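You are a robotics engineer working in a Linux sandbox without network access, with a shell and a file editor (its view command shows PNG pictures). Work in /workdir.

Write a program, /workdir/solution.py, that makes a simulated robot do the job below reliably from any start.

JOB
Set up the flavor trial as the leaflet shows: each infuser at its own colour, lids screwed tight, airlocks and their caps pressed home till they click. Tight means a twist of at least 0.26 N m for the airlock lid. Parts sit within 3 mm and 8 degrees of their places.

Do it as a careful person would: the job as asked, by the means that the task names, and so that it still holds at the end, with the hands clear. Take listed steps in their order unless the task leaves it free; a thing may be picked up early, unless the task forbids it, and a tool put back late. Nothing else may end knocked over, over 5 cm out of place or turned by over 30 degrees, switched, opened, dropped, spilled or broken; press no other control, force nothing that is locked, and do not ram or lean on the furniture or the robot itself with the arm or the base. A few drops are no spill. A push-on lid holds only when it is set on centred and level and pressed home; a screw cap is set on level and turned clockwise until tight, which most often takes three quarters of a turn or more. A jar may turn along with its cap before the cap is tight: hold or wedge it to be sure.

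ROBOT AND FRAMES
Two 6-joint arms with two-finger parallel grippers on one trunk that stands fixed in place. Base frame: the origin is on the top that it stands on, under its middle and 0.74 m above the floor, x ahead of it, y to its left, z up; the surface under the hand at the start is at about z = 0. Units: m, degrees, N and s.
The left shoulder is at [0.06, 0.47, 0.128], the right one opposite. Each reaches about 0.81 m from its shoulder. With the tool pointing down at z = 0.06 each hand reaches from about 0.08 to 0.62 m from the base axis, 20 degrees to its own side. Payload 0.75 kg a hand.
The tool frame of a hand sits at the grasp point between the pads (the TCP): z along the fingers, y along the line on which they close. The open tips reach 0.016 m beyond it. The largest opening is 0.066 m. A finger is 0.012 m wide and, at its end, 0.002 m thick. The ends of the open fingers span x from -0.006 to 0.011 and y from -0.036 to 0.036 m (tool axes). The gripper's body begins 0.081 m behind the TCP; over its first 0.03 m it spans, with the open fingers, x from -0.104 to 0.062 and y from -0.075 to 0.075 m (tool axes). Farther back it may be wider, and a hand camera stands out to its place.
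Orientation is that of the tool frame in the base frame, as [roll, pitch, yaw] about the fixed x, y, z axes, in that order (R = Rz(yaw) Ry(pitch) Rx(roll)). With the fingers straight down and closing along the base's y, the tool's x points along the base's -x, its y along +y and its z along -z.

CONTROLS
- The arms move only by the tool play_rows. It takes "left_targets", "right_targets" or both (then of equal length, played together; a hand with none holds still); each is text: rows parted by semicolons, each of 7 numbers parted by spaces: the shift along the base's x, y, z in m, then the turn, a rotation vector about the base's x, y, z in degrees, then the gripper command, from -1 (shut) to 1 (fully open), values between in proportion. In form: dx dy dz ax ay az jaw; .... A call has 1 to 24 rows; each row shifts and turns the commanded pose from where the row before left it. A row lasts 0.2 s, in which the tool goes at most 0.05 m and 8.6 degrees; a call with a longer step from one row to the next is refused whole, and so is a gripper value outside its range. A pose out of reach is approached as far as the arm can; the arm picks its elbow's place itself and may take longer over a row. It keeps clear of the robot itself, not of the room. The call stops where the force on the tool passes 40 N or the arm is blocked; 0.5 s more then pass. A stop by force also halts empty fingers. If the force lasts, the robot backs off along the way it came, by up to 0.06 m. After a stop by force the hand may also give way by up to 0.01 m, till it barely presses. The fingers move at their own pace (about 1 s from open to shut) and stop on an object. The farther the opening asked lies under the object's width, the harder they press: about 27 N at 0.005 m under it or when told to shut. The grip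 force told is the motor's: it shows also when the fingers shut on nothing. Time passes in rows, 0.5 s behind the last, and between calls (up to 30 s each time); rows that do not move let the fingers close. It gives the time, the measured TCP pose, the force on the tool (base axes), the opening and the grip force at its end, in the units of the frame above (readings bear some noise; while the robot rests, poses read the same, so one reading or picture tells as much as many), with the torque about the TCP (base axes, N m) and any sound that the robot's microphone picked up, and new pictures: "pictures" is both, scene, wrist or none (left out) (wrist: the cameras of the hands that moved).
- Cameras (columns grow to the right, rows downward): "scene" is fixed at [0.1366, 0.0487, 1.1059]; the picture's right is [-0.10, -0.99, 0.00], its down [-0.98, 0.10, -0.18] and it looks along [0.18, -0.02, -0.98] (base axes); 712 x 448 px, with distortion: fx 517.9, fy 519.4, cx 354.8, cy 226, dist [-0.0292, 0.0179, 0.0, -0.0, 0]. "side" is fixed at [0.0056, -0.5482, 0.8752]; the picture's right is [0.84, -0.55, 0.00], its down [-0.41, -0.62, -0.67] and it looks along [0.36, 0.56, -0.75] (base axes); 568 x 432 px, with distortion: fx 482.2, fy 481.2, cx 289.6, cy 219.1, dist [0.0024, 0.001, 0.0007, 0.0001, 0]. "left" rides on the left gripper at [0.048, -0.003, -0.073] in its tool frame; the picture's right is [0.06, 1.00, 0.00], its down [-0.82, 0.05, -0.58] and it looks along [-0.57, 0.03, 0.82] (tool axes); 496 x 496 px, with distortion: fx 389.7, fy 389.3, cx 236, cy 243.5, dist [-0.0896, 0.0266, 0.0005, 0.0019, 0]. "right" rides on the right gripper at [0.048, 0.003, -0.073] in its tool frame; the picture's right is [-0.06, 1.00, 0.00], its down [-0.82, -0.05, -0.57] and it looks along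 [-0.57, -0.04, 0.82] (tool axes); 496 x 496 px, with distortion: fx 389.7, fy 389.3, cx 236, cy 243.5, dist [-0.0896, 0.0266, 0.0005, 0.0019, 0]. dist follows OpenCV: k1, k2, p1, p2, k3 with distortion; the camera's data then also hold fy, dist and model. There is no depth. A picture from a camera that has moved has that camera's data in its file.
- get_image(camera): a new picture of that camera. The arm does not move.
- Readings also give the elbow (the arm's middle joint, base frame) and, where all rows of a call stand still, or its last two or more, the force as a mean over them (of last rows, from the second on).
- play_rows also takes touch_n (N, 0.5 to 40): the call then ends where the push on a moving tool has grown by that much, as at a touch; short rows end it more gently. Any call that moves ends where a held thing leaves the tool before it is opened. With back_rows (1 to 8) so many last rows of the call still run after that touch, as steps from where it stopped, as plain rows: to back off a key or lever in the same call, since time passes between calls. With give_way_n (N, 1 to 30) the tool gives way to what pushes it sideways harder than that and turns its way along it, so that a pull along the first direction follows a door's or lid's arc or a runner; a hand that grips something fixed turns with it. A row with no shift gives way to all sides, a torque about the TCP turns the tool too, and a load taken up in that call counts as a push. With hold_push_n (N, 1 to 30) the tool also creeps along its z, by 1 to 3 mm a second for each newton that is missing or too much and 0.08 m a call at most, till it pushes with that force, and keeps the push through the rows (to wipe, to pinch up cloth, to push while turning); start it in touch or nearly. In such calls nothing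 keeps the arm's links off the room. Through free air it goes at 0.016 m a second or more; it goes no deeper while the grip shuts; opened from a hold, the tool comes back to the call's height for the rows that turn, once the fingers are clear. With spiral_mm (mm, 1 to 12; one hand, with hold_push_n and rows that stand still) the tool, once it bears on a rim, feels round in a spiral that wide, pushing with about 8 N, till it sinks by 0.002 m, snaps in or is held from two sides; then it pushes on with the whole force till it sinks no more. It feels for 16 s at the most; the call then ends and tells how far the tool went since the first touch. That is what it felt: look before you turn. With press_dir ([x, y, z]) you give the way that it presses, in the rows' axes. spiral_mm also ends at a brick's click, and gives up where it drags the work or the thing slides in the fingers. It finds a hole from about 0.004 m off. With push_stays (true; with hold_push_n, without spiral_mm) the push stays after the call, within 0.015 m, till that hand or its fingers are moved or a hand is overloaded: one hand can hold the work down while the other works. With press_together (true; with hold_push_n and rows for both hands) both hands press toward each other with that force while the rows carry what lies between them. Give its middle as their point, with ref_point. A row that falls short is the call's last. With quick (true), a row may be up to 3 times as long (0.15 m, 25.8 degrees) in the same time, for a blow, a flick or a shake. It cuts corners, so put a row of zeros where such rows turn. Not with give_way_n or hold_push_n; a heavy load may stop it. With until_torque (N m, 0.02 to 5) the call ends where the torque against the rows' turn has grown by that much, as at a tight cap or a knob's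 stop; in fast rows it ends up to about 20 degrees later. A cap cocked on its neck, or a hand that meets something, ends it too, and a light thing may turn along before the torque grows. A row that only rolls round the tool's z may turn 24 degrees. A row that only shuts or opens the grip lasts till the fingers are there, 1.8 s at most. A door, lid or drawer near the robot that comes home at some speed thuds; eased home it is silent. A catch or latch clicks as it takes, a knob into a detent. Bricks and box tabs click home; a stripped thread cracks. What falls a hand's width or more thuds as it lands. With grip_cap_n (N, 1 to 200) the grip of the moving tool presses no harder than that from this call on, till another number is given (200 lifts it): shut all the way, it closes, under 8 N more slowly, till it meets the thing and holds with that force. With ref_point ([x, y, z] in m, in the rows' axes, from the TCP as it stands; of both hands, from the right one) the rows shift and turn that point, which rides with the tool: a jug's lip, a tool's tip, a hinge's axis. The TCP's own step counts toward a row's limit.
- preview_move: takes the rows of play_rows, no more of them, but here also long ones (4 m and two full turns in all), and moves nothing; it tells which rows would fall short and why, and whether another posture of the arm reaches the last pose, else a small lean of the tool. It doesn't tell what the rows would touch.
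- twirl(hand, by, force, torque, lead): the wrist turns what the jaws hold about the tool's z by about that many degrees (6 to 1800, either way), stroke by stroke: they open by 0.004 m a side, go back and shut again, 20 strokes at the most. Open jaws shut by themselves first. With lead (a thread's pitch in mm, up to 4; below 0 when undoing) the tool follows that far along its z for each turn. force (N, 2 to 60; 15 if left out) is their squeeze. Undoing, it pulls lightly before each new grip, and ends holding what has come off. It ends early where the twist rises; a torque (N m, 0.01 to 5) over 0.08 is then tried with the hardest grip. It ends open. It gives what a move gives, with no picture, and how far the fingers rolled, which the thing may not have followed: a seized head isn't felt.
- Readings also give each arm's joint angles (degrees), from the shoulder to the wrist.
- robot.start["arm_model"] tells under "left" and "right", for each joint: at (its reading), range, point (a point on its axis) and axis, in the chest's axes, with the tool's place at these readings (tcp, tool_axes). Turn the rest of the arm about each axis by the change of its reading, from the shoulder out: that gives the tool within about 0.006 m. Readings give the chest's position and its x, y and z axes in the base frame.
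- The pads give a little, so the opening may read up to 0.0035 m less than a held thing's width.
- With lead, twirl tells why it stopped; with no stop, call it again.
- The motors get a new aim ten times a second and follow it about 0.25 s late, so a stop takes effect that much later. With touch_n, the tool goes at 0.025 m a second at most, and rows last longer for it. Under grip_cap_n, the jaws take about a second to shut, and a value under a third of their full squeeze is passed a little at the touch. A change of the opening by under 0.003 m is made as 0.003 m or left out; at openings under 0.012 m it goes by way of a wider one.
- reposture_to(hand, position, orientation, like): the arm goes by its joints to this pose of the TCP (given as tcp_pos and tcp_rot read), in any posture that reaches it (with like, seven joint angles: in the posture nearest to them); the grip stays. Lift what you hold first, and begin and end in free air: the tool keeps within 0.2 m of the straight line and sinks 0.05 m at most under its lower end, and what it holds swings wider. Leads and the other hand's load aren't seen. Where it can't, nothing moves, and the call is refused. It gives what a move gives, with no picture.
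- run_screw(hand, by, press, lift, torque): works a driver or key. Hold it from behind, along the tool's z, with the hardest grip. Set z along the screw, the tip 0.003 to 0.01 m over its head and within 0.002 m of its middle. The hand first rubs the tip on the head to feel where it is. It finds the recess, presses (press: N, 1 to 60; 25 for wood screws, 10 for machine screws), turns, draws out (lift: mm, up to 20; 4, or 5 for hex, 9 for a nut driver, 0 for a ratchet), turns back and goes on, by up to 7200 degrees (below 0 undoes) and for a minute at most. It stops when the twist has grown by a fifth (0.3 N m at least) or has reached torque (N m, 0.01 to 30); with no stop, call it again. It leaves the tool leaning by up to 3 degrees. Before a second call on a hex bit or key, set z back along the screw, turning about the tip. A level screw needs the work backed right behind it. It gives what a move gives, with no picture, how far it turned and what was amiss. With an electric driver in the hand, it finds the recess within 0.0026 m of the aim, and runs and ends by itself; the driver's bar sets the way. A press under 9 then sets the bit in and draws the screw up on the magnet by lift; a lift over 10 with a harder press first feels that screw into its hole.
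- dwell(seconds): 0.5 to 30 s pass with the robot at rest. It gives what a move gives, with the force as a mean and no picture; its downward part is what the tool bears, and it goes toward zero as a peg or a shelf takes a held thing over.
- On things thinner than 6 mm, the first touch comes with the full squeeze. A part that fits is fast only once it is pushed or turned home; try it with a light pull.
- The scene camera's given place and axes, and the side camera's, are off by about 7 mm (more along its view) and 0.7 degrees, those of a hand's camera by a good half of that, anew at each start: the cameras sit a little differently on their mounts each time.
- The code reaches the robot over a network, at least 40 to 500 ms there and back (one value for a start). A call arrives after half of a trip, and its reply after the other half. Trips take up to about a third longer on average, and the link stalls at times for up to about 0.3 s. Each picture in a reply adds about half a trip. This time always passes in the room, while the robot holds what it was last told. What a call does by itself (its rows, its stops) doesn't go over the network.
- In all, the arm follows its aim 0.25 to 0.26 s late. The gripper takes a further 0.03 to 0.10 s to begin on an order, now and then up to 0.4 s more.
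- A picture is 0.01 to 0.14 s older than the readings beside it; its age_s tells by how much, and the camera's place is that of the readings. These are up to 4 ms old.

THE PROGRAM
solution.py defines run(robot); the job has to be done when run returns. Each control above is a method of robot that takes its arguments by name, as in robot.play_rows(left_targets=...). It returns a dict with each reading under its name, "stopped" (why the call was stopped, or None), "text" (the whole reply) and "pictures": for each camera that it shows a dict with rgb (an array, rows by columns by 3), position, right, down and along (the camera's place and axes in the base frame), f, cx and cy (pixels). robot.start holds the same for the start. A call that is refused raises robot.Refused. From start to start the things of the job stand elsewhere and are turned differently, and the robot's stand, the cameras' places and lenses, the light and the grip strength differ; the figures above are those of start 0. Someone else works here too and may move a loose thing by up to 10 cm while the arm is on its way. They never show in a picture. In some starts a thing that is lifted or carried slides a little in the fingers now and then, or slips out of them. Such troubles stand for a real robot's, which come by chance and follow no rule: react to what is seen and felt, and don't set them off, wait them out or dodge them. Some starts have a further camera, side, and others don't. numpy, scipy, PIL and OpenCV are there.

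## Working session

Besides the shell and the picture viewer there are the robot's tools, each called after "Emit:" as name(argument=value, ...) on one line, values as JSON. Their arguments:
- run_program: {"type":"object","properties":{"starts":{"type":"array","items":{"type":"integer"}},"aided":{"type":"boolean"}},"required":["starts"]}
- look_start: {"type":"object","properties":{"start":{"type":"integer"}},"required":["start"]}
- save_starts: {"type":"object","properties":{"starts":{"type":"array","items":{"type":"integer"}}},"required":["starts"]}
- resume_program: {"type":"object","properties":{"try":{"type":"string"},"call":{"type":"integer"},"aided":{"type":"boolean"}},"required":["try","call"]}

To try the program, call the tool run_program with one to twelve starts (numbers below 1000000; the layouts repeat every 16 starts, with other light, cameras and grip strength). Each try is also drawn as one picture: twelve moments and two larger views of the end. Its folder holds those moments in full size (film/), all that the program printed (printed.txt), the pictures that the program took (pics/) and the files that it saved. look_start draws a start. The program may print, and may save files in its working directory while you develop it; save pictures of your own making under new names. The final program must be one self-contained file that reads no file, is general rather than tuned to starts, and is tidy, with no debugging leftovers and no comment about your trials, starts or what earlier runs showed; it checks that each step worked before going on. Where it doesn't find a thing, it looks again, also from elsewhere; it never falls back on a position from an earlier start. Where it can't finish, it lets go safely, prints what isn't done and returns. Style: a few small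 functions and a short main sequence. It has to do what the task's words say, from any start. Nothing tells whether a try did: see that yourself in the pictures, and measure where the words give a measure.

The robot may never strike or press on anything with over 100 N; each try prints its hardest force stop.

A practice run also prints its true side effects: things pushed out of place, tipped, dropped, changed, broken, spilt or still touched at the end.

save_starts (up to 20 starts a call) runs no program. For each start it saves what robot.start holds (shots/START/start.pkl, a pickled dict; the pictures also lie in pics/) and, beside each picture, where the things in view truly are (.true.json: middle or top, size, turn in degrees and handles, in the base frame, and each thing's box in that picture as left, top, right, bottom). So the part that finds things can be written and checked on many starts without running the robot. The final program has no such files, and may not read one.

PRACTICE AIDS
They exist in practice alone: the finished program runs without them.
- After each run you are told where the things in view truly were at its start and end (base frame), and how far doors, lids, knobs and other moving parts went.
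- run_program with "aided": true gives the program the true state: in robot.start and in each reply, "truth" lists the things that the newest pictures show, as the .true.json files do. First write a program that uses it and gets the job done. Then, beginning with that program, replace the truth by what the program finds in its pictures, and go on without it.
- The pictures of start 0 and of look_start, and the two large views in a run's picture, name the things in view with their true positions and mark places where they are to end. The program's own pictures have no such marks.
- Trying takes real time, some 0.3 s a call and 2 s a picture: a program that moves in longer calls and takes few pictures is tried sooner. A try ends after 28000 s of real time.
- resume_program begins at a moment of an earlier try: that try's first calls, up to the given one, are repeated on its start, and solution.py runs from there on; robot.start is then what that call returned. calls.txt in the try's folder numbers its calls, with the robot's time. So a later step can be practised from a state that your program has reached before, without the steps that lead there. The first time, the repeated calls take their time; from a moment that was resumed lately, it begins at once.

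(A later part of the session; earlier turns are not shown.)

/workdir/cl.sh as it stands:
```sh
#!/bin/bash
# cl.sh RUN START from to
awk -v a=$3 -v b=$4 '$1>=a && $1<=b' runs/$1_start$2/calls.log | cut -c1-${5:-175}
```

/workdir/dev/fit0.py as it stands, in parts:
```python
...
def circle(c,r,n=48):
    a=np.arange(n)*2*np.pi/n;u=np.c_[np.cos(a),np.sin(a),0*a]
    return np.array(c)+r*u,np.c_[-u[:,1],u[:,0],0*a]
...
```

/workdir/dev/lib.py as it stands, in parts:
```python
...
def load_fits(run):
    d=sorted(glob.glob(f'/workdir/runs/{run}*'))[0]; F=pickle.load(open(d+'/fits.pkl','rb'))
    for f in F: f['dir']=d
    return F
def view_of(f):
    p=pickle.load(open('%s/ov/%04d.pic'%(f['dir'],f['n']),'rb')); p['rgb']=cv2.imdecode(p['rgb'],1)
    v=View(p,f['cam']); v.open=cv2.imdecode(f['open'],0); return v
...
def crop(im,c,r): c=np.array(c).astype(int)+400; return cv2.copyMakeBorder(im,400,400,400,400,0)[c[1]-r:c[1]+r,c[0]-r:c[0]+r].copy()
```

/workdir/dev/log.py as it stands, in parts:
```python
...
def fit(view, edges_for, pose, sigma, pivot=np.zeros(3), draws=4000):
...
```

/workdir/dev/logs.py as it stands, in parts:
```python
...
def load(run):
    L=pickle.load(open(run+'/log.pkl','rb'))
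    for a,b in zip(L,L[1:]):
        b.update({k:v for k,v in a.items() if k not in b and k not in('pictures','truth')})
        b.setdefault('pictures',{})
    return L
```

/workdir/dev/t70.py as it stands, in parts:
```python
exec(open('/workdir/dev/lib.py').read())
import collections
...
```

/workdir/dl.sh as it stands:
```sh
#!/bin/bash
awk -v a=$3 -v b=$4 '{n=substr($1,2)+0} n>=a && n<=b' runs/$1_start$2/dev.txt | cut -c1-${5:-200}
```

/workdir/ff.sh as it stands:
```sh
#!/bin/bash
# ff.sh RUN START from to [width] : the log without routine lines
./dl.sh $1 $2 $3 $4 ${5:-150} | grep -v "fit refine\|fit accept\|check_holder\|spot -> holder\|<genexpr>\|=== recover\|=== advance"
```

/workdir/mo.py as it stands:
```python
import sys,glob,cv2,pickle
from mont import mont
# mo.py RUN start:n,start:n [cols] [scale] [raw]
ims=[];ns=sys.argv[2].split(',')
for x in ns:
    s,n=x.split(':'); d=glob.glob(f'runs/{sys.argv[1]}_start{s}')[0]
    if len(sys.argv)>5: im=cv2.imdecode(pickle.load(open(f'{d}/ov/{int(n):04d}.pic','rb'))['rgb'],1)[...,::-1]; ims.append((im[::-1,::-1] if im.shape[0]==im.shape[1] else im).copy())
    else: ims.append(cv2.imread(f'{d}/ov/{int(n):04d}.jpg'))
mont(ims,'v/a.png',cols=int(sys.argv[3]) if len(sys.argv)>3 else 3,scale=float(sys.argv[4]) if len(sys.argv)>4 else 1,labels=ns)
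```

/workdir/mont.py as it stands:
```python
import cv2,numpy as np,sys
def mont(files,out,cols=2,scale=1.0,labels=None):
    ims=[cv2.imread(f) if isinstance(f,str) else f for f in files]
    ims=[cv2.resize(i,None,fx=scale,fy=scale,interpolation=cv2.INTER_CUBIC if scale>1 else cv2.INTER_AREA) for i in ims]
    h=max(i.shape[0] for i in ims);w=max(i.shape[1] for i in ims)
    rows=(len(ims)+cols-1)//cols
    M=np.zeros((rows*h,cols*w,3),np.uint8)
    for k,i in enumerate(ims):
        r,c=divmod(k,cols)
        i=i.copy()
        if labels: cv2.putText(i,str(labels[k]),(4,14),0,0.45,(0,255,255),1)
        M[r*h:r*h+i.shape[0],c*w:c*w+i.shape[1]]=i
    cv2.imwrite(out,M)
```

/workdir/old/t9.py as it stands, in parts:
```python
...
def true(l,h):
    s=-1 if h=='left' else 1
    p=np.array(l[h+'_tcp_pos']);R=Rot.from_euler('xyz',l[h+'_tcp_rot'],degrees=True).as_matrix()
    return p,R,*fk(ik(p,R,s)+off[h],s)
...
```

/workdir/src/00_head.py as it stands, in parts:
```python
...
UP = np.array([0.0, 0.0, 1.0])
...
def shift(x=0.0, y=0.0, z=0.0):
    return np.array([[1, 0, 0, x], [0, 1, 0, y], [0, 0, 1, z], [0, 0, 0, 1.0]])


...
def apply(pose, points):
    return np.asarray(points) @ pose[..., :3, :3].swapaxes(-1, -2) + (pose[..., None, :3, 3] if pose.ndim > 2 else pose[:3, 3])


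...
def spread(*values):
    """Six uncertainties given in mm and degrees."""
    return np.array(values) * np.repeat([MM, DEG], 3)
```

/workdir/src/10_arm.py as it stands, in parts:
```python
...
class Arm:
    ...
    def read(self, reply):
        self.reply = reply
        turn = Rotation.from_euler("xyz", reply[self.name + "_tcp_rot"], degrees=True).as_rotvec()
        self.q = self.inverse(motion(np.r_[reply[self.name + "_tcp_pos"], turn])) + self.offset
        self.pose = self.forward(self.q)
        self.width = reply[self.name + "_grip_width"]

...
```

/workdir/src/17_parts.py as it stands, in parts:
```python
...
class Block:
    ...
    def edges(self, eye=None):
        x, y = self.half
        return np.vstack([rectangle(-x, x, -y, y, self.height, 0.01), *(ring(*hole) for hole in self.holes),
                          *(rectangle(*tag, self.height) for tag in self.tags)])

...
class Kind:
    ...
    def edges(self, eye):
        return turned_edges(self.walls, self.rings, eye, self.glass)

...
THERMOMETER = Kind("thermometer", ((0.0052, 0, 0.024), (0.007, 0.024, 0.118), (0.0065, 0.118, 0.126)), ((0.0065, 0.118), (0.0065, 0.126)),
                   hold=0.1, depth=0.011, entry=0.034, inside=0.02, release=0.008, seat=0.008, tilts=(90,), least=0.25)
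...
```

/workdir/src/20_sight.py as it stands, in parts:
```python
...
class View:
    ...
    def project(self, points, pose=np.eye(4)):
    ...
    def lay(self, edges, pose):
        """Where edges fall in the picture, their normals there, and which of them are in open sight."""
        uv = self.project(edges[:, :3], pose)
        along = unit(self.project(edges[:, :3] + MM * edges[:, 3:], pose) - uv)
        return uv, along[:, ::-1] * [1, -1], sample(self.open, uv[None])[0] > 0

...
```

```bash
cd /workdir; for s in 212 214; do n=$(grep -m1 "advance thermometer" runs/056_start$s/dev.txt | tr -d '[]' | cut -d' ' -f1); echo "== $s $n"; ./ff.sh 056 $s $n 9999 230; done
```

```text
== 212 948
[948]    press 13 [-3.  -1.5 24.4] F [ -9.8 -13.8  -6.9] Mz 0.08 w 11.2 g 0
[948] pick_up thermometer right slot 3 tilt -24 head -80 open 30 cost 2.8 turn True at [455.5 -48.2  66.9]
[951]   fit examine thermometer 0.50/1.00 moved [ 1.9 -1.1  1.9] tilt 0.7 | err [2.4 0.7 1.8] tilt 0
[956]   fit examine thermometer 0.66/1.00 moved [0.5 0.2 3.5] tilt 0.6 | err [2.9 0.9 5.3] tilt 0
[956]   fit examine thermometer 0.50/1.00 moved [ 0.2  0.3 -0. ] tilt 179.4 | err [3.  1.2 5.3] tilt 0
[957] reach_in -> [ 1.3 -0.5 -1.5] F [1.1 1.2 3.8] Mz -0.06 w 30.1 g 0
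[958] pick_up -> thermometer right slot 3 tilt -24 head -80 open 30 cost 1.4 turn True at [457.9 -49.1  72.3] F [-5.9 -6.   0.5] Mz -0.09 w 12.7 g 18 grasp off [ 1.2  0.  11.5]
[961]   fit see_held thermometer 0.74/0.52 moved [-0.5  2.6  1.1] tilt 1.8 | err [1.7 2.6 6.2] tilt 1
[961]   fit see_place holder 0.64/0.16 moved [ 0.3 -0.2 -0.8] tilt 0.0 | err [ 1.1  1.9 -0.8] tilt 0
[968] lower -> None s(4.7,-1.6,2.6) s(1.8,-1.3,2.7) s(1.1,-0.7,2.5) s(0.4,1.0,2.5) 36(-1.3,5.0,5.0|12) 32(-2.1,6.5,8.2|13)
[969]   fit see_held thermometer 0.80/0.45 moved [-0.7  3.7  0.4] tilt 2.9 | err [-0.  10.9  5.9] tilt 8
[971]   fit see_held thermometer 0.81/0.43 moved [-0.5  1.6  0.4] tilt 1.0 | err [0.2 6.2 5.3] tilt 4
[978] lower -> None s(0.3,-1.4,2.2) s(0.5,0.5,2.0) s(0.6,-1.0,1.8) s(0.3,-0.0,1.9) 36(-0.6,3.3,4.7|15) 32(-1.8,6.3,7.6|18)
[979]   fit see_held thermometer 0.81/0.48 moved [-0.4  2.5  0.6] tilt 2.3 | err [ 0.3 11.6  5.6] tilt 8
[981]   fit see_held thermometer 0.81/0.56 moved [-0.2  0.4  1.1] tilt 0.2 | err [0.5 6.7 5.5] tilt 5
[988] lower -> None s(3.4,-4.4,2.3) s(-0.0,2.2,1.3) s(0.5,2.1,1.2) s(0.3,1.4,1.1) 36(-0.0,2.9,4.2|17) 32(-0.3,5.5,7.2|20)
[989]   fit see_held thermometer 0.84/0.48 moved [-0.4  1.9  0.9] tilt 1.7 | err [1.  9.3 4.5] tilt 7
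[991]   fit see_held thermometer 0.41/0.50 moved [ 0.3  0.9 -0.5] tilt 0.3 | err [-0.2  7.2  3.3] tilt 4
[996] lower -> None s(-0.4,-1.9,-0.3) s(-0.3,-0.0,-0.2) 36(-1.7,3.5,2.6|17) 32(-2.3,4.9,6.0|18)
[997]   fit see_held thermometer 0.73/0.49 moved [-0.1  0.9  2.2] tilt 1.3 | err [1.  8.8 4.5] tilt 7
[999]   fit see_held thermometer 0.63/0.44 moved [-0.2  1.3  1.1] tilt 2.0 | err [1.6 7.7 3.4] tilt 4
[1006] lower -> None s(1.3,-2.8,0.0) s(-0.7,-0.5,-0.5) s(-0.2,-1.0,-0.5) s(0.7,0.6,-0.8) 36(-0.2,2.7,2.3|13) 32(-0.9,3.0,5.5|14)
[1007]   fit see_held thermometer 0.63/0.49 moved [-0.1  0.7  1.6] tilt 0.8 | err [ 0.3 10.8  3.4] tilt 10
[1009]   fit see_held thermometer 0.50/0.49 moved [ 0.2 -0.3 -0.3] tilt 1.9 | err [1.1 8.7 1.8] tilt 9
[1016] lower -> None s(3.5,-4.8,-0.7) s(-2.8,2.3,-0.4) s(-1.0,0.0,0.0) s(0.4,-0.4,-0.6) 36(-0.2,0.3,2.6|5) 32(0.0,2.0,6.0|8)
[1017]   fit see_held thermometer 0.52/0.54 moved [ 0.3  0.5 -0.3] tilt 0.8 | err [1.1 9.2 2. ] tilt 7
[1019]   fit see_held thermometer 0.29/0.49 moved [ 0.4 -2.3 -0.2] tilt 1.1 | err [1.1 7.4 1.8] tilt 9
[1027] lower -> None s(3.4,-2.3,-1.5) s(-2.6,1.3,2.3) s(-0.5,0.2,1.7) s(0.3,-0.9,1.6) 36(0.3,0.5,1.8|8) 32(-0.0,2.4,5.2|10) 28(-0.6,4.5,8.2|13)
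[1028]   fit see_held thermometer 0.73/0.59 moved [-0.5  4.2  2.6] tilt 2.0 | err [ 1.1 14.2  3.6] tilt 11
[1030]   fit see_held thermometer 0.55/0.48 moved [-0.2  0.7 -0.1] tilt 1.9 | err [ 0.6 10.1  0.8] tilt 12
[1038] lower -> None s(1.6,-2.1,1.2) s(-0.6,1.1,2.0) s(-0.3,-0.9,-0.6) s(0.4,-0.6,1.6) 36(-0.3,0.1,1.6|5) 32(-0.1,0.7,4.9|7) 28(-0.2,2.3,8.1|11)
[1039]   fit see_held thermometer 0.67/0.62 moved [-0.6  3.9  1.7] tilt 2.3 | err [ 0.4 14.8  2.7] tilt 11
[1041]   fit see_held thermometer 0.65/0.59 moved [-0.6  3.8  0.9] tilt 0.8 | err [-1.  15.8  1.3] tilt 13
[1055] lower -> None s(1.1,-0.3,1.9) s(0.7,-0.8,1.1) s(0.4,0.1,-1.2) 36(-0.2,0.0,0.6|4) 32(-1.0,0.5,-0.9|4) 28(-0.8,-0.1,-1.7|4) 25(-1.2,-0.1,-1.6|4) 21(-1.4,-0.3,-1.5|4) 18(-1.7,-0.6,-1.7|5) 14(-1.5,-0.6,-2.1|4) 11(-1.5,-0.4,-1.2
[1056]   fit see_held thermometer 0.75/0.63 moved [-0.5  3.1 -0.2] tilt 0.9 | err [-1.4 21.1  0.5] tilt 20
[1060]   fit check_seat thermometer 0.38/1.00 moved [-0.2 -3.9 -0.3] tilt 3.2
[1060]   fit check_seat thermometer 0.31/1.00 moved [ 0.5 -0.2 -0.5] tilt 6.0
[1063] END t 1831 real 2386 cpu 119 mem 438
== 214 1022
[1022]    press 18 [-1.5 -0.4 23.6] F [ -8.  -11.7  -5.1] Mz -0.12 w 11.8 g 0
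[1022] pick_up thermometer right slot 3 tilt 12 head 30 open 30 cost 2.1 turn True at [470.  -77.2  65.4]
[1025]   fit examine thermometer 0.54/1.00 moved [-1.7  5.3  3.8] tilt 0.2 | err [-4.7  1.1  2.2] tilt 0
[1031]   fit examine thermometer 0.57/1.00 moved [-0.7 -1.   0.8] tilt 0.2 | err [-5.4  0.2  3. ] tilt 0
[1031]   fit examine thermometer 0.37/1.00 moved [2.6 1.7 0.2] tilt 179.9 | err [-2.8  1.9  3.1] tilt 0
[1032] !!! MISHAP the hand has met something
[1038] pick_up thermometer right slot 3 tilt -24 head -80 open 30 cost 2.8 turn True at [467.6 -72.8  70. ]
[1041]   fit examine thermometer 0.63/1.00 moved [ 2.5 -0.1  2.3] tilt 0.2 | err [-2.8  0.   5.3] tilt 0
[1045]   fit examine thermometer 0.70/1.00 moved [-0.5  0.   0.9] tilt 0.1 | err [-3.3  0.1  6.2] tilt 0
[1045]   fit examine thermometer 0.49/1.00 moved [-0.3  0.8 -0. ] tilt 179.8 | err [-3.6  0.8  6.2] tilt 0
[1046] reach_in -> [ 0.4 -1.9  0.1] F [2.2 1.2 2.9] Mz -0.05 w 29.8 g 0
[1047] pick_up -> thermometer right slot 3 tilt -24 head -80 open 30 cost 1.4 turn True at [469.7 -72.9  73.2] F [ 0.6 -0.2  2.9] Mz 0.01 w 12.7 g 20 grasp off [2.7 0.  6.9]
[1050]   fit see_held thermometer 0.69/0.41 moved [-0.5  2.4 -0.7] tilt 0.2 | err [-5.   1.6  6.2] tilt 1
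[1050]   fit see_place holder 0.61/0.17 moved [-2.  -1.9 -1.5] tilt 0.0 | err [-4.7  0.8 -1.5] tilt 0
[1057] lower -> None s(2.9,-1.7,2.6) s(-0.7,1.5,-0.1) s(-2.2,0.2,0.1) s(2.0,-0.4,2.6) 36(1.3,1.3,5.7|10) 32(1.5,2.1,9.3|12)
[1058]   fit see_held thermometer 0.80/0.43 moved [-0.5  3.  -0.4] tilt 2.7 | err [-5.   6.3  4.5] tilt 3
[1060]   fit see_held thermometer 0.79/0.43 moved [-0.6  2.6 -0.4] tilt 2.1 | err [-4.8  5.5  4.4] tilt 3
[1067] lower -> None s(3.2,-0.7,2.1) s(0.6,-0.5,1.9) s(0.0,-0.6,1.8) s(0.0,0.6,1.3) 36(-0.6,4.0,4.2|16) 32(-1.5,5.8,7.1|17)
[1068]   fit see_held thermometer 0.73/0.58 moved [-0.6  3.1 -0.9] tilt 1.6 | err [-7.5 14.4  1.9] tilt 12
[1070]   fit see_held thermometer 0.80/0.52 moved [-0.8  2.1  0.2] tilt 0.9 | err [-7.4 10.3  3.7] tilt 9
[1076] lower -> None s(3.2,-3.0,1.0) s(0.8,-0.2,0.3) s(0.1,0.6,0.3) 36(-1.0,3.2,3.3|12) 32(-1.6,5.0,6.2|14)
[1077]   fit see_held thermometer 0.81/0.59 moved [-0.7  2.8 -0.2] tilt 2.2 | err [-7.3 15.6  1.7] tilt 13
[1079]   fit see_held thermometer 0.76/0.57 moved [-0.6  2.3  0.4] tilt 1.1 | err [-7.2 15.2  1.9] tilt 13
[1093] lower -> None s(1.3,-0.2,-0.5) s(1.6,-0.0,-1.8) s(-0.2,1.7,-0.2) 36(-1.7,0.4,-2.1|3) 32(-1.8,0.1,-1.9|4) 28(-2.4,-0.1,-1.4|4) 25(-3.0,-0.7,-2.3|4) 21(-3.1,-0.5,-2.0|5) 18(-2.5,-0.4,-1.6|4) 14(-2.3,-0.2,-1.2|4) 11(-1.7,0.1,-
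[1094]   fit see_held thermometer 0.61/0.68 moved [ 0.   0.6 -0.8] tilt 1.7 | err [-6.8 21.4 -0.2] tilt 22
[1098]   fit check_seat thermometer 0.25/1.00 moved [ 0.  -1.5 -0.1] tilt 1.3
[1098]   fit check_seat thermometer 0.23/1.00 moved [-0.6  0.3 -0.2] tilt 3.4
[1101] END t 1694 real 2148 cpu 106 mem 442
```

```bash
cd /workdir && python3 mo.py 056 212:961,212:969,212:1056,212:1060,214:1050,214:1094 3 1.0 && ./cl.sh 056 212 957 972 200
```

```text
957 r reach_in<pick_up [459.1 -62.4 121.3] F [1.1 1.2 3.8] w 30.1 the[455, -50, 67]/0/-90
958 r grip<pick_up [458.8 -61.6 120.6] F [-5.9 -6.   0.5] w 12.7 the[455, -50, 67]/0/-90
959 r travel<put_in [ 383.4 -133.7  180.5] F [9.6 8.7 2.4] w 12.7 the[381, -123, 127]/0/-90
960 r travel<put_in [ 384.  -133.9  164.5] F [1.4 1.5 3. ] w 12.7 the[382, -123, 111]/1/-90
962 r line_up<lower [376.4 -96.5 154.5] F [-6.7 -7.  -3. ] w 12.7 the[374, -86, 101]/1/-90
963 r settle<line_up [382.8 -98.7 150.9] F [3.4 1.8 6.4] w 12.7 the[381, -88, 98]/2/-91
964 r settle<line_up [379.9 -98.4 151. ] F [ 1.8 -0.4  7.4] w 12.9 the[378, -89, 98]/3/-90
965 r settle<line_up [379.2 -97.7 150.9] F [ 1.  -0.9  7.3] w 12.7 the[377, -89, 98]/3/-90
966 r settle<line_up [378.6 -96.  150.8] F [2.9 1.6 8.4] w 12.9 the[376, -88, 98]/4/-90
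967 r lower<feel_in [377.  -92.  149.8] F [ 5.1  3.5 11.9] w 12.9 the[375, -85, 97]/7/-89
968 r lower<feel_in [376.2 -90.5 149.5] F [ 4.4  4.6 13.2] w 12.7 the[375, -84, 97]/8/-89
970 r feel_in<put_in [376.7 -96.  150.1] F [-5.9 -3.6  4.8] w 13.0 the[375, -88, 98]/5/-92
972 r line_up<lower [379.5 -99.1 150.6] F [-7.1 -4.9  1.3] w 12.9 the[377, -90, 98]/3/-94
```

View /workdir/v/a.png

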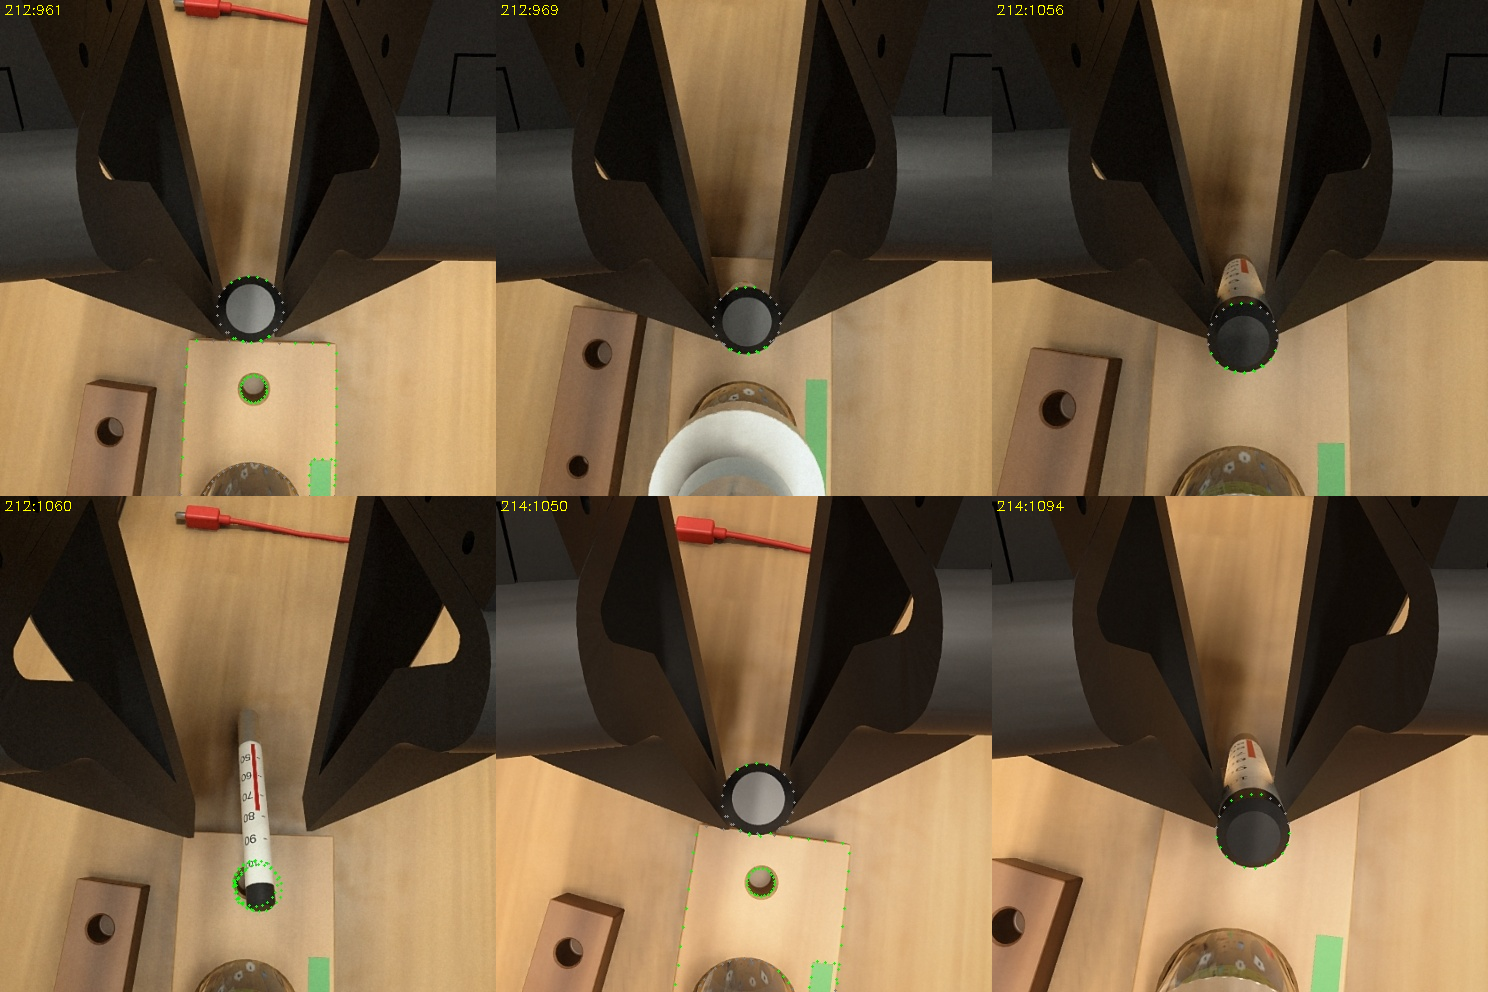

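```bash
cd /workdir && cat > dev/t71.py <<'EOF'
import re,glob,sys
for d in sorted(sum((glob.glob(f'/workdir/runs/{r}_start*') for r in sys.argv[1:]),[])):
    L=open(d+'/dev.txt').read().split('=== advance thermometer')
    if len(L)<2: continue
    T='\n'.join(L[1:]); tilt=re.findall(r'pick_up -> thermometer \w+ slot 3 tilt (\S+) head (\S+)',T)
    ex=re.findall(r'fit examine thermometer (\S+)/.*tilt (\S+) \| err \[.* (\S+) *\]',T); ex=[(m,z) for m,t,z in ex if float(t)<90]
    sh=re.findall(r'fit see_held thermometer (\S+)/.*tilt (\S+) \| err \[.* (\S+) *\] tilt (\d+)',T)
    cs=re.findall(r'fit check_seat thermometer (\S+)/',T)
    print(d[-12:].replace('_start','_'),tilt,'ex',*['%s:%s'%e for e in ex],'| held',*['%s:z%s:t%s/%s'%(m,z,t,tt) for m,t,z,tt in sh[:2]],'| hops',T.count('lower ->'),'seat',*cs,'M' * T.count('MISHAP'))
EOF
python3 dev/t71.py 048 050 052 055 056 | tr -d "'" | cut -c1-170; ./ff.sh 056 214 1022 1038 200; ./cl.sh 056 214 1026 1034
```

```text
048_100 [(-24, -80)] ex 0.50:1.2 0.58:4.7 | held 0.71:z5.2:t1.0/1 0.76:z5.3:t0.4/2 | hops 1 seat 0.57 0.75 
048_103 [(12, 40)] ex 0.58:1. 0.57:1.6 | held 0.52:z2.4:t3.1/1 0.54:z2.1:t0.1/3 | hops 1 seat 0.63 0.67 
048_104 [(12, 50)] ex 0.58:0.2 0.57:1.1 | held 0.55:z2.3:t3.8/2 0.49:z1.7:t0.4/3 | hops 1 seat 0.53 0.61 
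048_105 [(-0, 40)] ex 0.59:1. 0.66:3.8 | held 0.60:z3.4:t1.5/1 0.58:z2.6:t1.1/2 | hops 1 seat 0.63 0.72 
048_106 [(-24, -110)] ex 0.54:1.8 0.70:5.3 | held 0.56:z4.6:t1.2/1 0.63:z4.9:t0.1/2 | hops 1 seat 0.59 0.71 
048_111 [(-0, -40)] ex 0.66:2.5 0.67:3.8 | held 0.65:z4.:t0.5/0 0.58:z1.4:t0.5/2 | hops 1 seat 0.64 0.72 
/048_96 [(12, 60)] ex 0.60:3.6 0.65:4.3 | held 0.61:z2.9:t3.7/3 0.60:z3.7:t1.0/3 | hops 1 seat 0.62 0.68 
/048_97 [(-12, -40)] ex 0.59:2.8 0.61:4.8 | held 0.71:z4.7:t0.8/1 0.68:z3.3:t0.8/1 | hops 1 seat 0.58 0.76 
/048_98 [(12, 40)] ex 0.57:3.1 0.59:3.4 | held 0.51:z3.1:t4.5/3 0.53:z2.9:t0.4/3 | hops 1 seat 0.54 0.63 
/048_99 [(-24, 100)] ex 0.60:2.5 0.77:5.1 | held 0.88:z5.5:t0.1/3 0.84:z4.1:t2.0/1 | hops 5 seat 0.59 0.77 
050_129 [(-12, -40)] ex 0.84:4.2 0.75:4.7 | held 0.80:z3.2:t1.3/1 0.85:z2.7:t1.7/2 | hops 1 seat 0.64 0.79 
050_130 [(12, 40)] ex 0.61:2.9 0.64:3. | held 0.64:z3.2:t4.2/2 0.59:z3.2:t0.8/3 | hops 1 seat 0.63 0.68 
050_133 [(12, 40)] ex 0.63:2.9 0.66:3.4 | held 0.55:z2.9:t5.0/3 0.54:z2.3:t0.7/3 | hops 1 seat 0.60 0.64 
050_134 [(12, 30)] ex 0.62:2.8 0.63:3.2 | held 0.58:z2.9:t4.4/3 0.57:z2.4:t0.2/2 | hops 1 seat 0.60 0.66 
050_135 [(12, 40)] ex 0.57:2.2 0.57:3. | held 0.58:z3.9:t3.8/1 0.46:z2.5:t0.2/3 | hops 1 seat 0.55 0.60 
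050_136 [(12, 50)] ex 0.57:1. 0.54:1.6 | held 0.44:z3.:t4.8/3 0.46:z2.8:t0.6/3 | hops 1 seat 0.53 0.60 
050_137 [(-0, -40)] ex 0.65:1.9 0.68:4.5 | held 0.68:z2.5:t0.8/1 0.63:z2.4:t0.6/2 | hops 1 seat 0.61 0.72 
050_138 [(-24, -110)] ex 0.53:2.1 0.69:5.3 | held 0.70:z4.9:t0.7/1 0.80:z5.3:t3.2/2 | hops 1 seat 0.58 0.73 
050_139 [(-0, -40)] ex 0.69:2.2 0.70:3.7 | held 0.65:z2.5:t0.4/1 0.62:z2.:t1.7/3 | hops 1 seat 0.67 0.73 
050_140 [(12, 60)] ex 0.60:2.4 0.67:4.1 | held 0.52:z2.1:t3.1/2 0.56:z3.4:t0.5/2 | hops 1 seat 0.55 0.62 
050_141 [(-12, -80)] ex 0.62:3.4 0.71:5.2 | held 0.73:z3.8:t1.3/1 0.76:z3.8:t1.6/1 | hops 1 seat 0.59 0.76 
050_142 [(-24, -80)] ex 0.65:3.8 0.77:5.9 | held 0.78:z5.3:t2.0/2 0.85:z4.7:t0.9/3 | hops 1 seat 0.65 0.77 
052_160 [(-12, -150)] ex 0.54:1. 0.73:5.7 | held 0.76:z5.4:t0.5/1 0.76:z4.8:t0.4/1 | hops 1 seat 0.60 0.78 
052_163 [(-24, 100)] ex 0.53:2.1 0.68:5.7 | held 0.76:z4.7:t2.1/3 0.82:z4.9:t2.6/2 | hops 1 seat 0.58 0.76 
052_164 [(-24, -80)] ex 0.63:1.8 0.71:5. | held 0.83:z4.6:t0.7/1 0.85:z4.4:t1.8/3 | hops 1 seat 0.64 0.78 
052_166 [(12, 30)] ex 0.57:1.9 0.55:2.8 | held 0.45:z2.6:t3.5/3 0.42:z2.4:t1.3/3 | hops 1 seat 0.51 0.56 
052_168 [(12, 50)] ex 0.60:1.1 0.58:1.1 | held 0.55:z3.5:t5.3/3 0.52:z1.8:t0.7/3 | hops 1 seat 0.63 0.64 
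052_170 [(-24, -110)] ex 0.57:1.8 0.71:5.4 | held 0.82:z6.:t0.9/0 0.85:z5.3:t1.6/2 | hops 1 seat 0.62 0.80 
052_171 [(-0, -40)] ex 0.71:3.3 0.71:4.1 | held 0.69:z3.4:t0.7/1 0.63:z1.9:t0.3/3 | hops 1 seat 0.63 0.73 
052_172 [(12, 60)] ex 0.51:1.6 0.55:3.6 | held 0.53:z3.2:t3.8/3 0.52:z3.8:t0.6/3 | hops 1 seat 0.50 0.60 
052_173 [(12, 20)] ex 0.60:1.6 0.55:2. | held 0.54:z3.6:t2.7/1 0.53:z3.1:t0.4/3 | hops 1 seat 0.55 0.58 
052_174 [(-24, -80)] ex 0.60:-1.8 0.64:-2.1 | held 0.80:z-3.7:t0.3/0 0.67:z-3.8:t0.2/2 | hops 1 seat 0.61 0.79 
052_175 [(-12, -40)] ex 0.64:2.7 0.74:4.8 | held 0.75:z4.3:t1.5/0 0.73:z3.4:t0.4/1 | hops 2 seat 0.63 0.74 
055_192 [(12, 60)] ex 0.60:3.3 0.63:3.8 | held 0.55:z3.:t4.9/4 0.60:z3.3:t0.7/3 | hops 1 seat 0.60 0.66 
055_193 [(-0, 140)] ex 0.65:1.5 0.69:2.2 | held 0.70:z2.8:t0.7/1 0.66:z0.9:t0.7/2 | hops 1 seat 0.59 0.67 
055_194 [(12, 40)] ex 0.55:1.3 0.56:2.4 | held 0.51:z2.3:t3.4/1 0.52:z2.1:t0.5/3 | hops 1 seat 0.54 0.59 
055_195 [(-24, 100)] ex 0.58:2.5 0.76:4.9 | held 0.74:z4.2:t1.4/2 0.82:z4.4:t3.1/3 | hops 1 seat 0.65 0.79 
055_196 [(-24, -90)] ex 0.45:0.9 0.64:5.1 | held 0.75:z5.8:t2.0/1 0.69:z5.4:t0.6/2 | hops 1 seat 0.54 0.78 
055_198 [(12, 30)] ex 0.59:1.4 0.57:2.2 | held 0.55:z1.4:t5.3/5 0.55:z1.9:t0.6/2 | hops 1 seat 0.62 0.65 
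055_199 [(12, 40)] ex 0.63:1.3 0.62:1.7 | held 0.58:z2.1:t4.0/2 0.54:z1.7:t0.2/3 | hops 1 seat 0.63 0.67 
055_200 [(12, 50)] ex 0.57:0.6 0.58:1.3 | held 0.54:z2.5:t4.4/3 0.48:z1.7:t0.3/2 | hops 1 seat 0.54 0.56 
055_201 [(-0, -50)] ex 0.63:2.7 0.66:4.4 | held 0.62:z3.4:t3.6/2 0.57:z1.4:t0.2/6 | hops 14 seat 0.58 0.66 
055_202 [(-24, -110)] ex 0.64:2.3 0.76:4.9 | held 0.75:z3.8:t0.5/1 0.83:z3.9:t1.2/1 | hops 1 seat 0.55 0.76 
055_203 [(-0, 60)] ex 0.69:1.9 0.73:3.8 | held 0.66:z2.5:t1.6/1 0.62:z2.4:t0.6/1 | hops 1 seat 0.58 0.70 
056_197 [(12, 40)] ex 0.61:2.4 0.62:3. | held 0.55:z1.8:t5.5/3 0.50:z2.5:t3.6/5 | hops 4 seat 0.56 0.57 
056_204 [(12, 60)] ex 0.61:3.5 0.65:5.6 | held 0.57:z2.9:t2.7/2 0.59:z4.:t1.1/3 | hops 1 seat 0.58 0.65 
056_205 [(12, 20)] ex 0.57:2. 0.54:2.7 | held 0.55:z3.1:t3.7/1 0.51:z2.9:t1.3/2 | hops 1 seat 0.52 0.58 
056_206 [(-24, -70)] ex 0.58:4. 0.68:6.4 | held 0.81:z5.1:t0.4/1 0.81:z5.:t1.9/2 | hops 1 seat 0.58 0.72 
056_207 [(-12, -40)] ex 0.58:-1.3 0.55:0.6 | held 0.62:z-0.2:t0.6/0 0.71:z-1.9:t0.6/2 | hops 1 seat 0.58 0.75 
056_208 [(-12, -150)] ex 0.59:0.3 0.70:4.8 | held 0.73:z5.2:t0.9/2 0.71:z4.7:t3.5/2 | hops 1 seat 0.59 0.75 
056_209 [(-0, 140)] ex 0.48:0.9 0.52:2. | held 0.67:z2.4:t1.8/1 0.64:z1.2:t0.6/2 | hops 1 seat 0.61 0.71 
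056_210 [(12, 40)] ex 0.60:2.2 0.60:2.6 | held 0.58:z2.7:t5.0/3 0.51:z2.4:t0.5/3 | hops 1 seat 0.58 0.61 
056_211 [(-24, 100)] ex 0.60:3.1 0.75:5.7 | held 0.87:z5.9:t0.6/4 0.84:z4.3:t1.8/1 | hops 2 seat 0.60 0.78 
056_212 [(-24, -80)] ex 0.50:1.8 0.66:5.3 | held 0.74:z6.2:t1.8/1 0.80:z5.9:t2.9/8 | hops 9 seat 0.38 0.31 
056_213 [(12, 40)] ex 0.59:2.8 0.60:3.4 | held 0.60:z4.:t4.9/2 0.59:z3.2:t1.2/3 | hops 1 seat 0.58 0.66 
056_214 [(-24, -80)] ex 0.54:2.2 0.57:3. 0.63:5.3 0.70:6.2 | held 0.69:z6.2:t0.2/1 0.80:z4.5:t2.7/3 | hops 4 seat 0.25 0.23 M
[1022]    press 18 [-1.5 -0.4 23.6] F [ -8.  -11.7  -5.1] Mz -0.12 w 11.8 g 0
[1022] pick_up thermometer right slot 3 tilt 12 head 30 open 30 cost 2.1 turn True at [470.  -77.2  65.4]
[1025]   fit examine thermometer 0.54/1.00 moved [-1.7  5.3  3.8] tilt 0.2 | err [-4.7  1.1  2.2] tilt 0
[1031]   fit examine thermometer 0.57/1.00 moved [-0.7 -1.   0.8] tilt 0.2 | err [-5.4  0.2  3. ] tilt 0
[1031]   fit examine thermometer 0.37/1.00 moved [2.6 1.7 0.2] tilt 179.9 | err [-2.8  1.9  3.1] tilt 0
[1032] !!! MISHAP the hand has met something
[1038] pick_up thermometer right slot 3 tilt -24 head -80 open 30 cost 2.8 turn True at [467.6 -72.8  70. ]
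1026 r line_up<pick_up [463.2 -68.1 163.4] F [-10.  -12.8  -3.7] w 29.8 the[473, -73, 67]/0/-97
1027 r settle<line_up [468.2 -76.8 146.9] F [10.9 10.9  1.9] w 29.8 the[473, -73, 67]/0/-97
1028 r settle<line_up [465.4 -69.9 155.7] F [11.1 10.4  2.4] w 29.8 the[473, -73, 67]/0/-97
1029 r settle<line_up [464.9 -73.4 149.9] F [ 2.9  2.2 -3.3] w 29.8 the[473, -73, 67]/0/-97
1030 r settle<line_up [466.5 -73.7 154.1] F [ 8.1  9.  -0.2] w 29.8 the[473, -73, 67]/0/-97
1032 r reach_in<pick_up [469.7 -69.2 128.4] F [1.2 0.5 2.7] w 29.8 the[473, -73, 67]/0/-97
1033 r relax<free_hands [469.7 -68.8 127.3] F [ 6.3  7.3 -1.1] w 29.8 the[473, -73, 67]/0/-97
1034 r free_hands<persist [466.1 -72.8 159.2] F [ 0.9  1.  -3.2] w 29.8 the[473, -73, 67]/0/-97
```

```bash
cd /workdir && cat > dev/t72.py <<'EOF'
exec(open('/workdir/dev/lib.py').read())
ims=[]
for run,who,k in (('056_start204','examine',1),('056_start204','see_held',0),('056_start210','check_seat',0),('056_start213','examine',1),('056_start209','see_held',0),('056_start212','examine',1)):
    F=[f for f in load_fits(run) if f['kind']=='thermometer' and f['who']==who and f['pose'][2,2]>0]; f=F[k]; v=view_of(f)
    c=v.project(np.array([[0,0,.1]]),f['pose'])[0]; S=4
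    im=cv2.resize(crop(v.rgb[...,::-1],c,62),None,fx=S,fy=S,interpolation=cv2.INTER_CUBIC)
    uv,_,seen=v.lay(THERMOMETER.edges((inv(f['pose'])@v.pose)[:3,3]),f['pose'])
    for p in (uv-c.astype(int)+62+.5)*S: cv2.circle(im,tuple(p.astype(int)),1,(0,255,0),-1)
    ims.append(im[::-1,::-1])
cv2.imwrite('/workdir/v/a.png',np.vstack([np.hstack(ims[:3]),np.hstack(ims[3:])]))
EOF
timeout 100 python3 dev/t72.py; python3 -c "
import json;print([t for t in json.load(open('/workdir/shots/0/pics/000_scene.true.json')) if 'therm' in str(t)])" 2>/dev/null || ls shots/0 shots/0/pics
```

```text
[]
```

View /workdir/v/a.png

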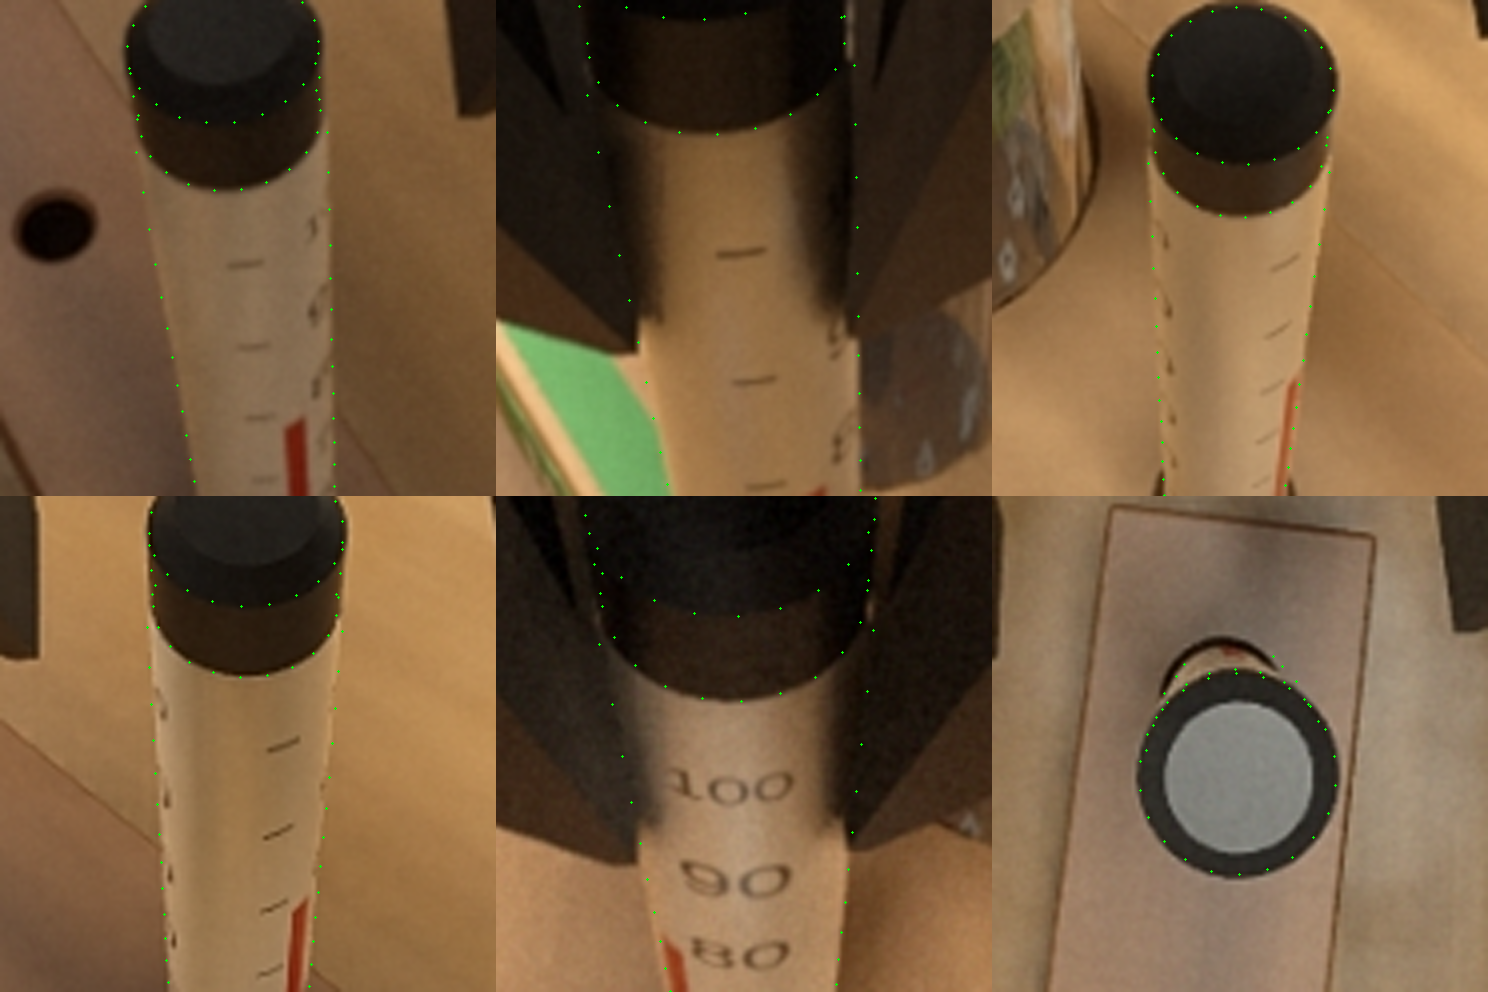

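```bash
cd /workdir && cat > dev/t73.py <<'EOF'
exec(open('/workdir/dev/lib.py').read())
def K(r,z0,z1,rt,zt,rf=.0052,zf=.024,foot=()): return replace(THERMOMETER,walls=((rf,0,zf),(r,zf,z1)),rings=((r,z0),(r,z1),(rt,zt),*foot))
C={'old':THERMOMETER,'7/118/126/5':K(.007,.118,.126,.005,.128),'7/118/126/5.2':K(.007,.118,.126,.0052,.128),'7/118/125.5':K(.007,.118,.1255,.0052,.128),'7/117/125':K(.007,.117,.125,.0052,.128),'7/119/126':K(.007,.119,.126,.0052,.128),'6.8':K(.0068,.118,.126,.005,.128),
 'rf6':K(.007,.118,.126,.005,.128,.006),'rf7':K(.007,.118,.126,.005,.128,.007),'rf4.5':K(.007,.118,.126,.005,.128,.0045)}
R={k:[] for k in C}; W=[]
for d in sorted(glob.glob('/workdir/runs/05[56]_start*')):
    F=[f for f in load_fits(d.split('/')[-1]) if f['kind']=='thermometer' and f['pose'][2,2]>0 and f['truth']]; seen=set()
    for f in F:
        if f['who'] not in('examine','see_held','check_seat') or f['n'] in seen or f['truth']['tilt']>6 or len(seen)>5: continue
        seen.add(f['n']); v=view_of(f); W.append(f['who'])
        for n,k in C.items():
            g=fit(v,k.edges,f['pose']@shift(z=-.002),spread(1,1,5,1,1,.01),UP*.1,draws=500)
            R[n].append((g.match,(apply(g.pose,UP*.064)[2]-f['truth']['centre'][2])*1000))
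W=np.array(W)
for n in C:
    r=np.array(R[n]); print(n.ljust(14),*['%s %.3f z %.1f+-%.1f |'%(w,r[W==w,0].mean(),np.median(r[W==w,1]),r[W==w,1].std()) for w in('examine','see_held','check_seat')])
EOF
timeout 560 python3 dev/t73.py; python3 - <<'EOF'
import pickle,glob,json
for f in glob.glob('/workdir/shots/*/pics/*.true.json')[:40]:
    d=json.load(open(f)); d=d if isinstance(d,list) else d.get('things',d)
    t=[t for t in d if 'therm' in str(t)]
    if t: print(t); break
EOF
```

```text
old            examine 0.664 z 5.6+-2.1 | see_held 0.629 z 3.1+-3.1 | check_seat 0.666 z 4.2+-1.7 |
7/118/126/5    examine 0.650 z 1.1+-1.0 | see_held 0.625 z 1.5+-0.9 | check_seat 0.646 z 0.1+-0.6 |
7/118/126/5.2  examine 0.646 z 0.3+-1.2 | see_held 0.597 z 1.1+-1.3 | check_seat 0.647 z -0.7+-0.9 |
7/118/125.5    examine 0.647 z 0.8+-1.2 | see_held 0.579 z 1.9+-1.4 | check_seat 0.650 z -0.2+-0.9 |
7/117/125      examine 0.626 z 1.2+-1.2 | see_held 0.535 z 2.5+-1.5 | check_seat 0.645 z 0.1+-0.9 |
7/119/126      examine 0.639 z 0.6+-1.2 | see_held 0.580 z 1.8+-1.3 | check_seat 0.641 z -0.3+-0.9 |
6.8            examine 0.655 z 2.5+-1.1 | see_held 0.622 z 2.4+-0.9 | check_seat 0.644 z 2.0+-0.6 |
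rf6            examine 0.653 z 1.0+-1.0 | see_held 0.634 z 1.5+-0.9 | check_seat 0.647 z 0.1+-0.6 |
rf7            examine 0.653 z 1.1+-1.0 | see_held 0.639 z 1.5+-0.9 | check_seat 0.647 z 0.1+-0.6 |
rf4.5          examine 0.648 z 1.1+-1.0 | see_held 0.625 z 1.5+-0.9 | check_seat 0.647 z 0.2+-0.6 |
[{'name': 'stick thermometer', 'centre': [0.388, -0.082, 0.067], 'size': [0.014, 0.014, 0.128], 'yaw': -101.0, 'tilt': 0, 'foot_top_z': [0.003, 0.131], 'box': [290, 150, 296, 181]}]
```

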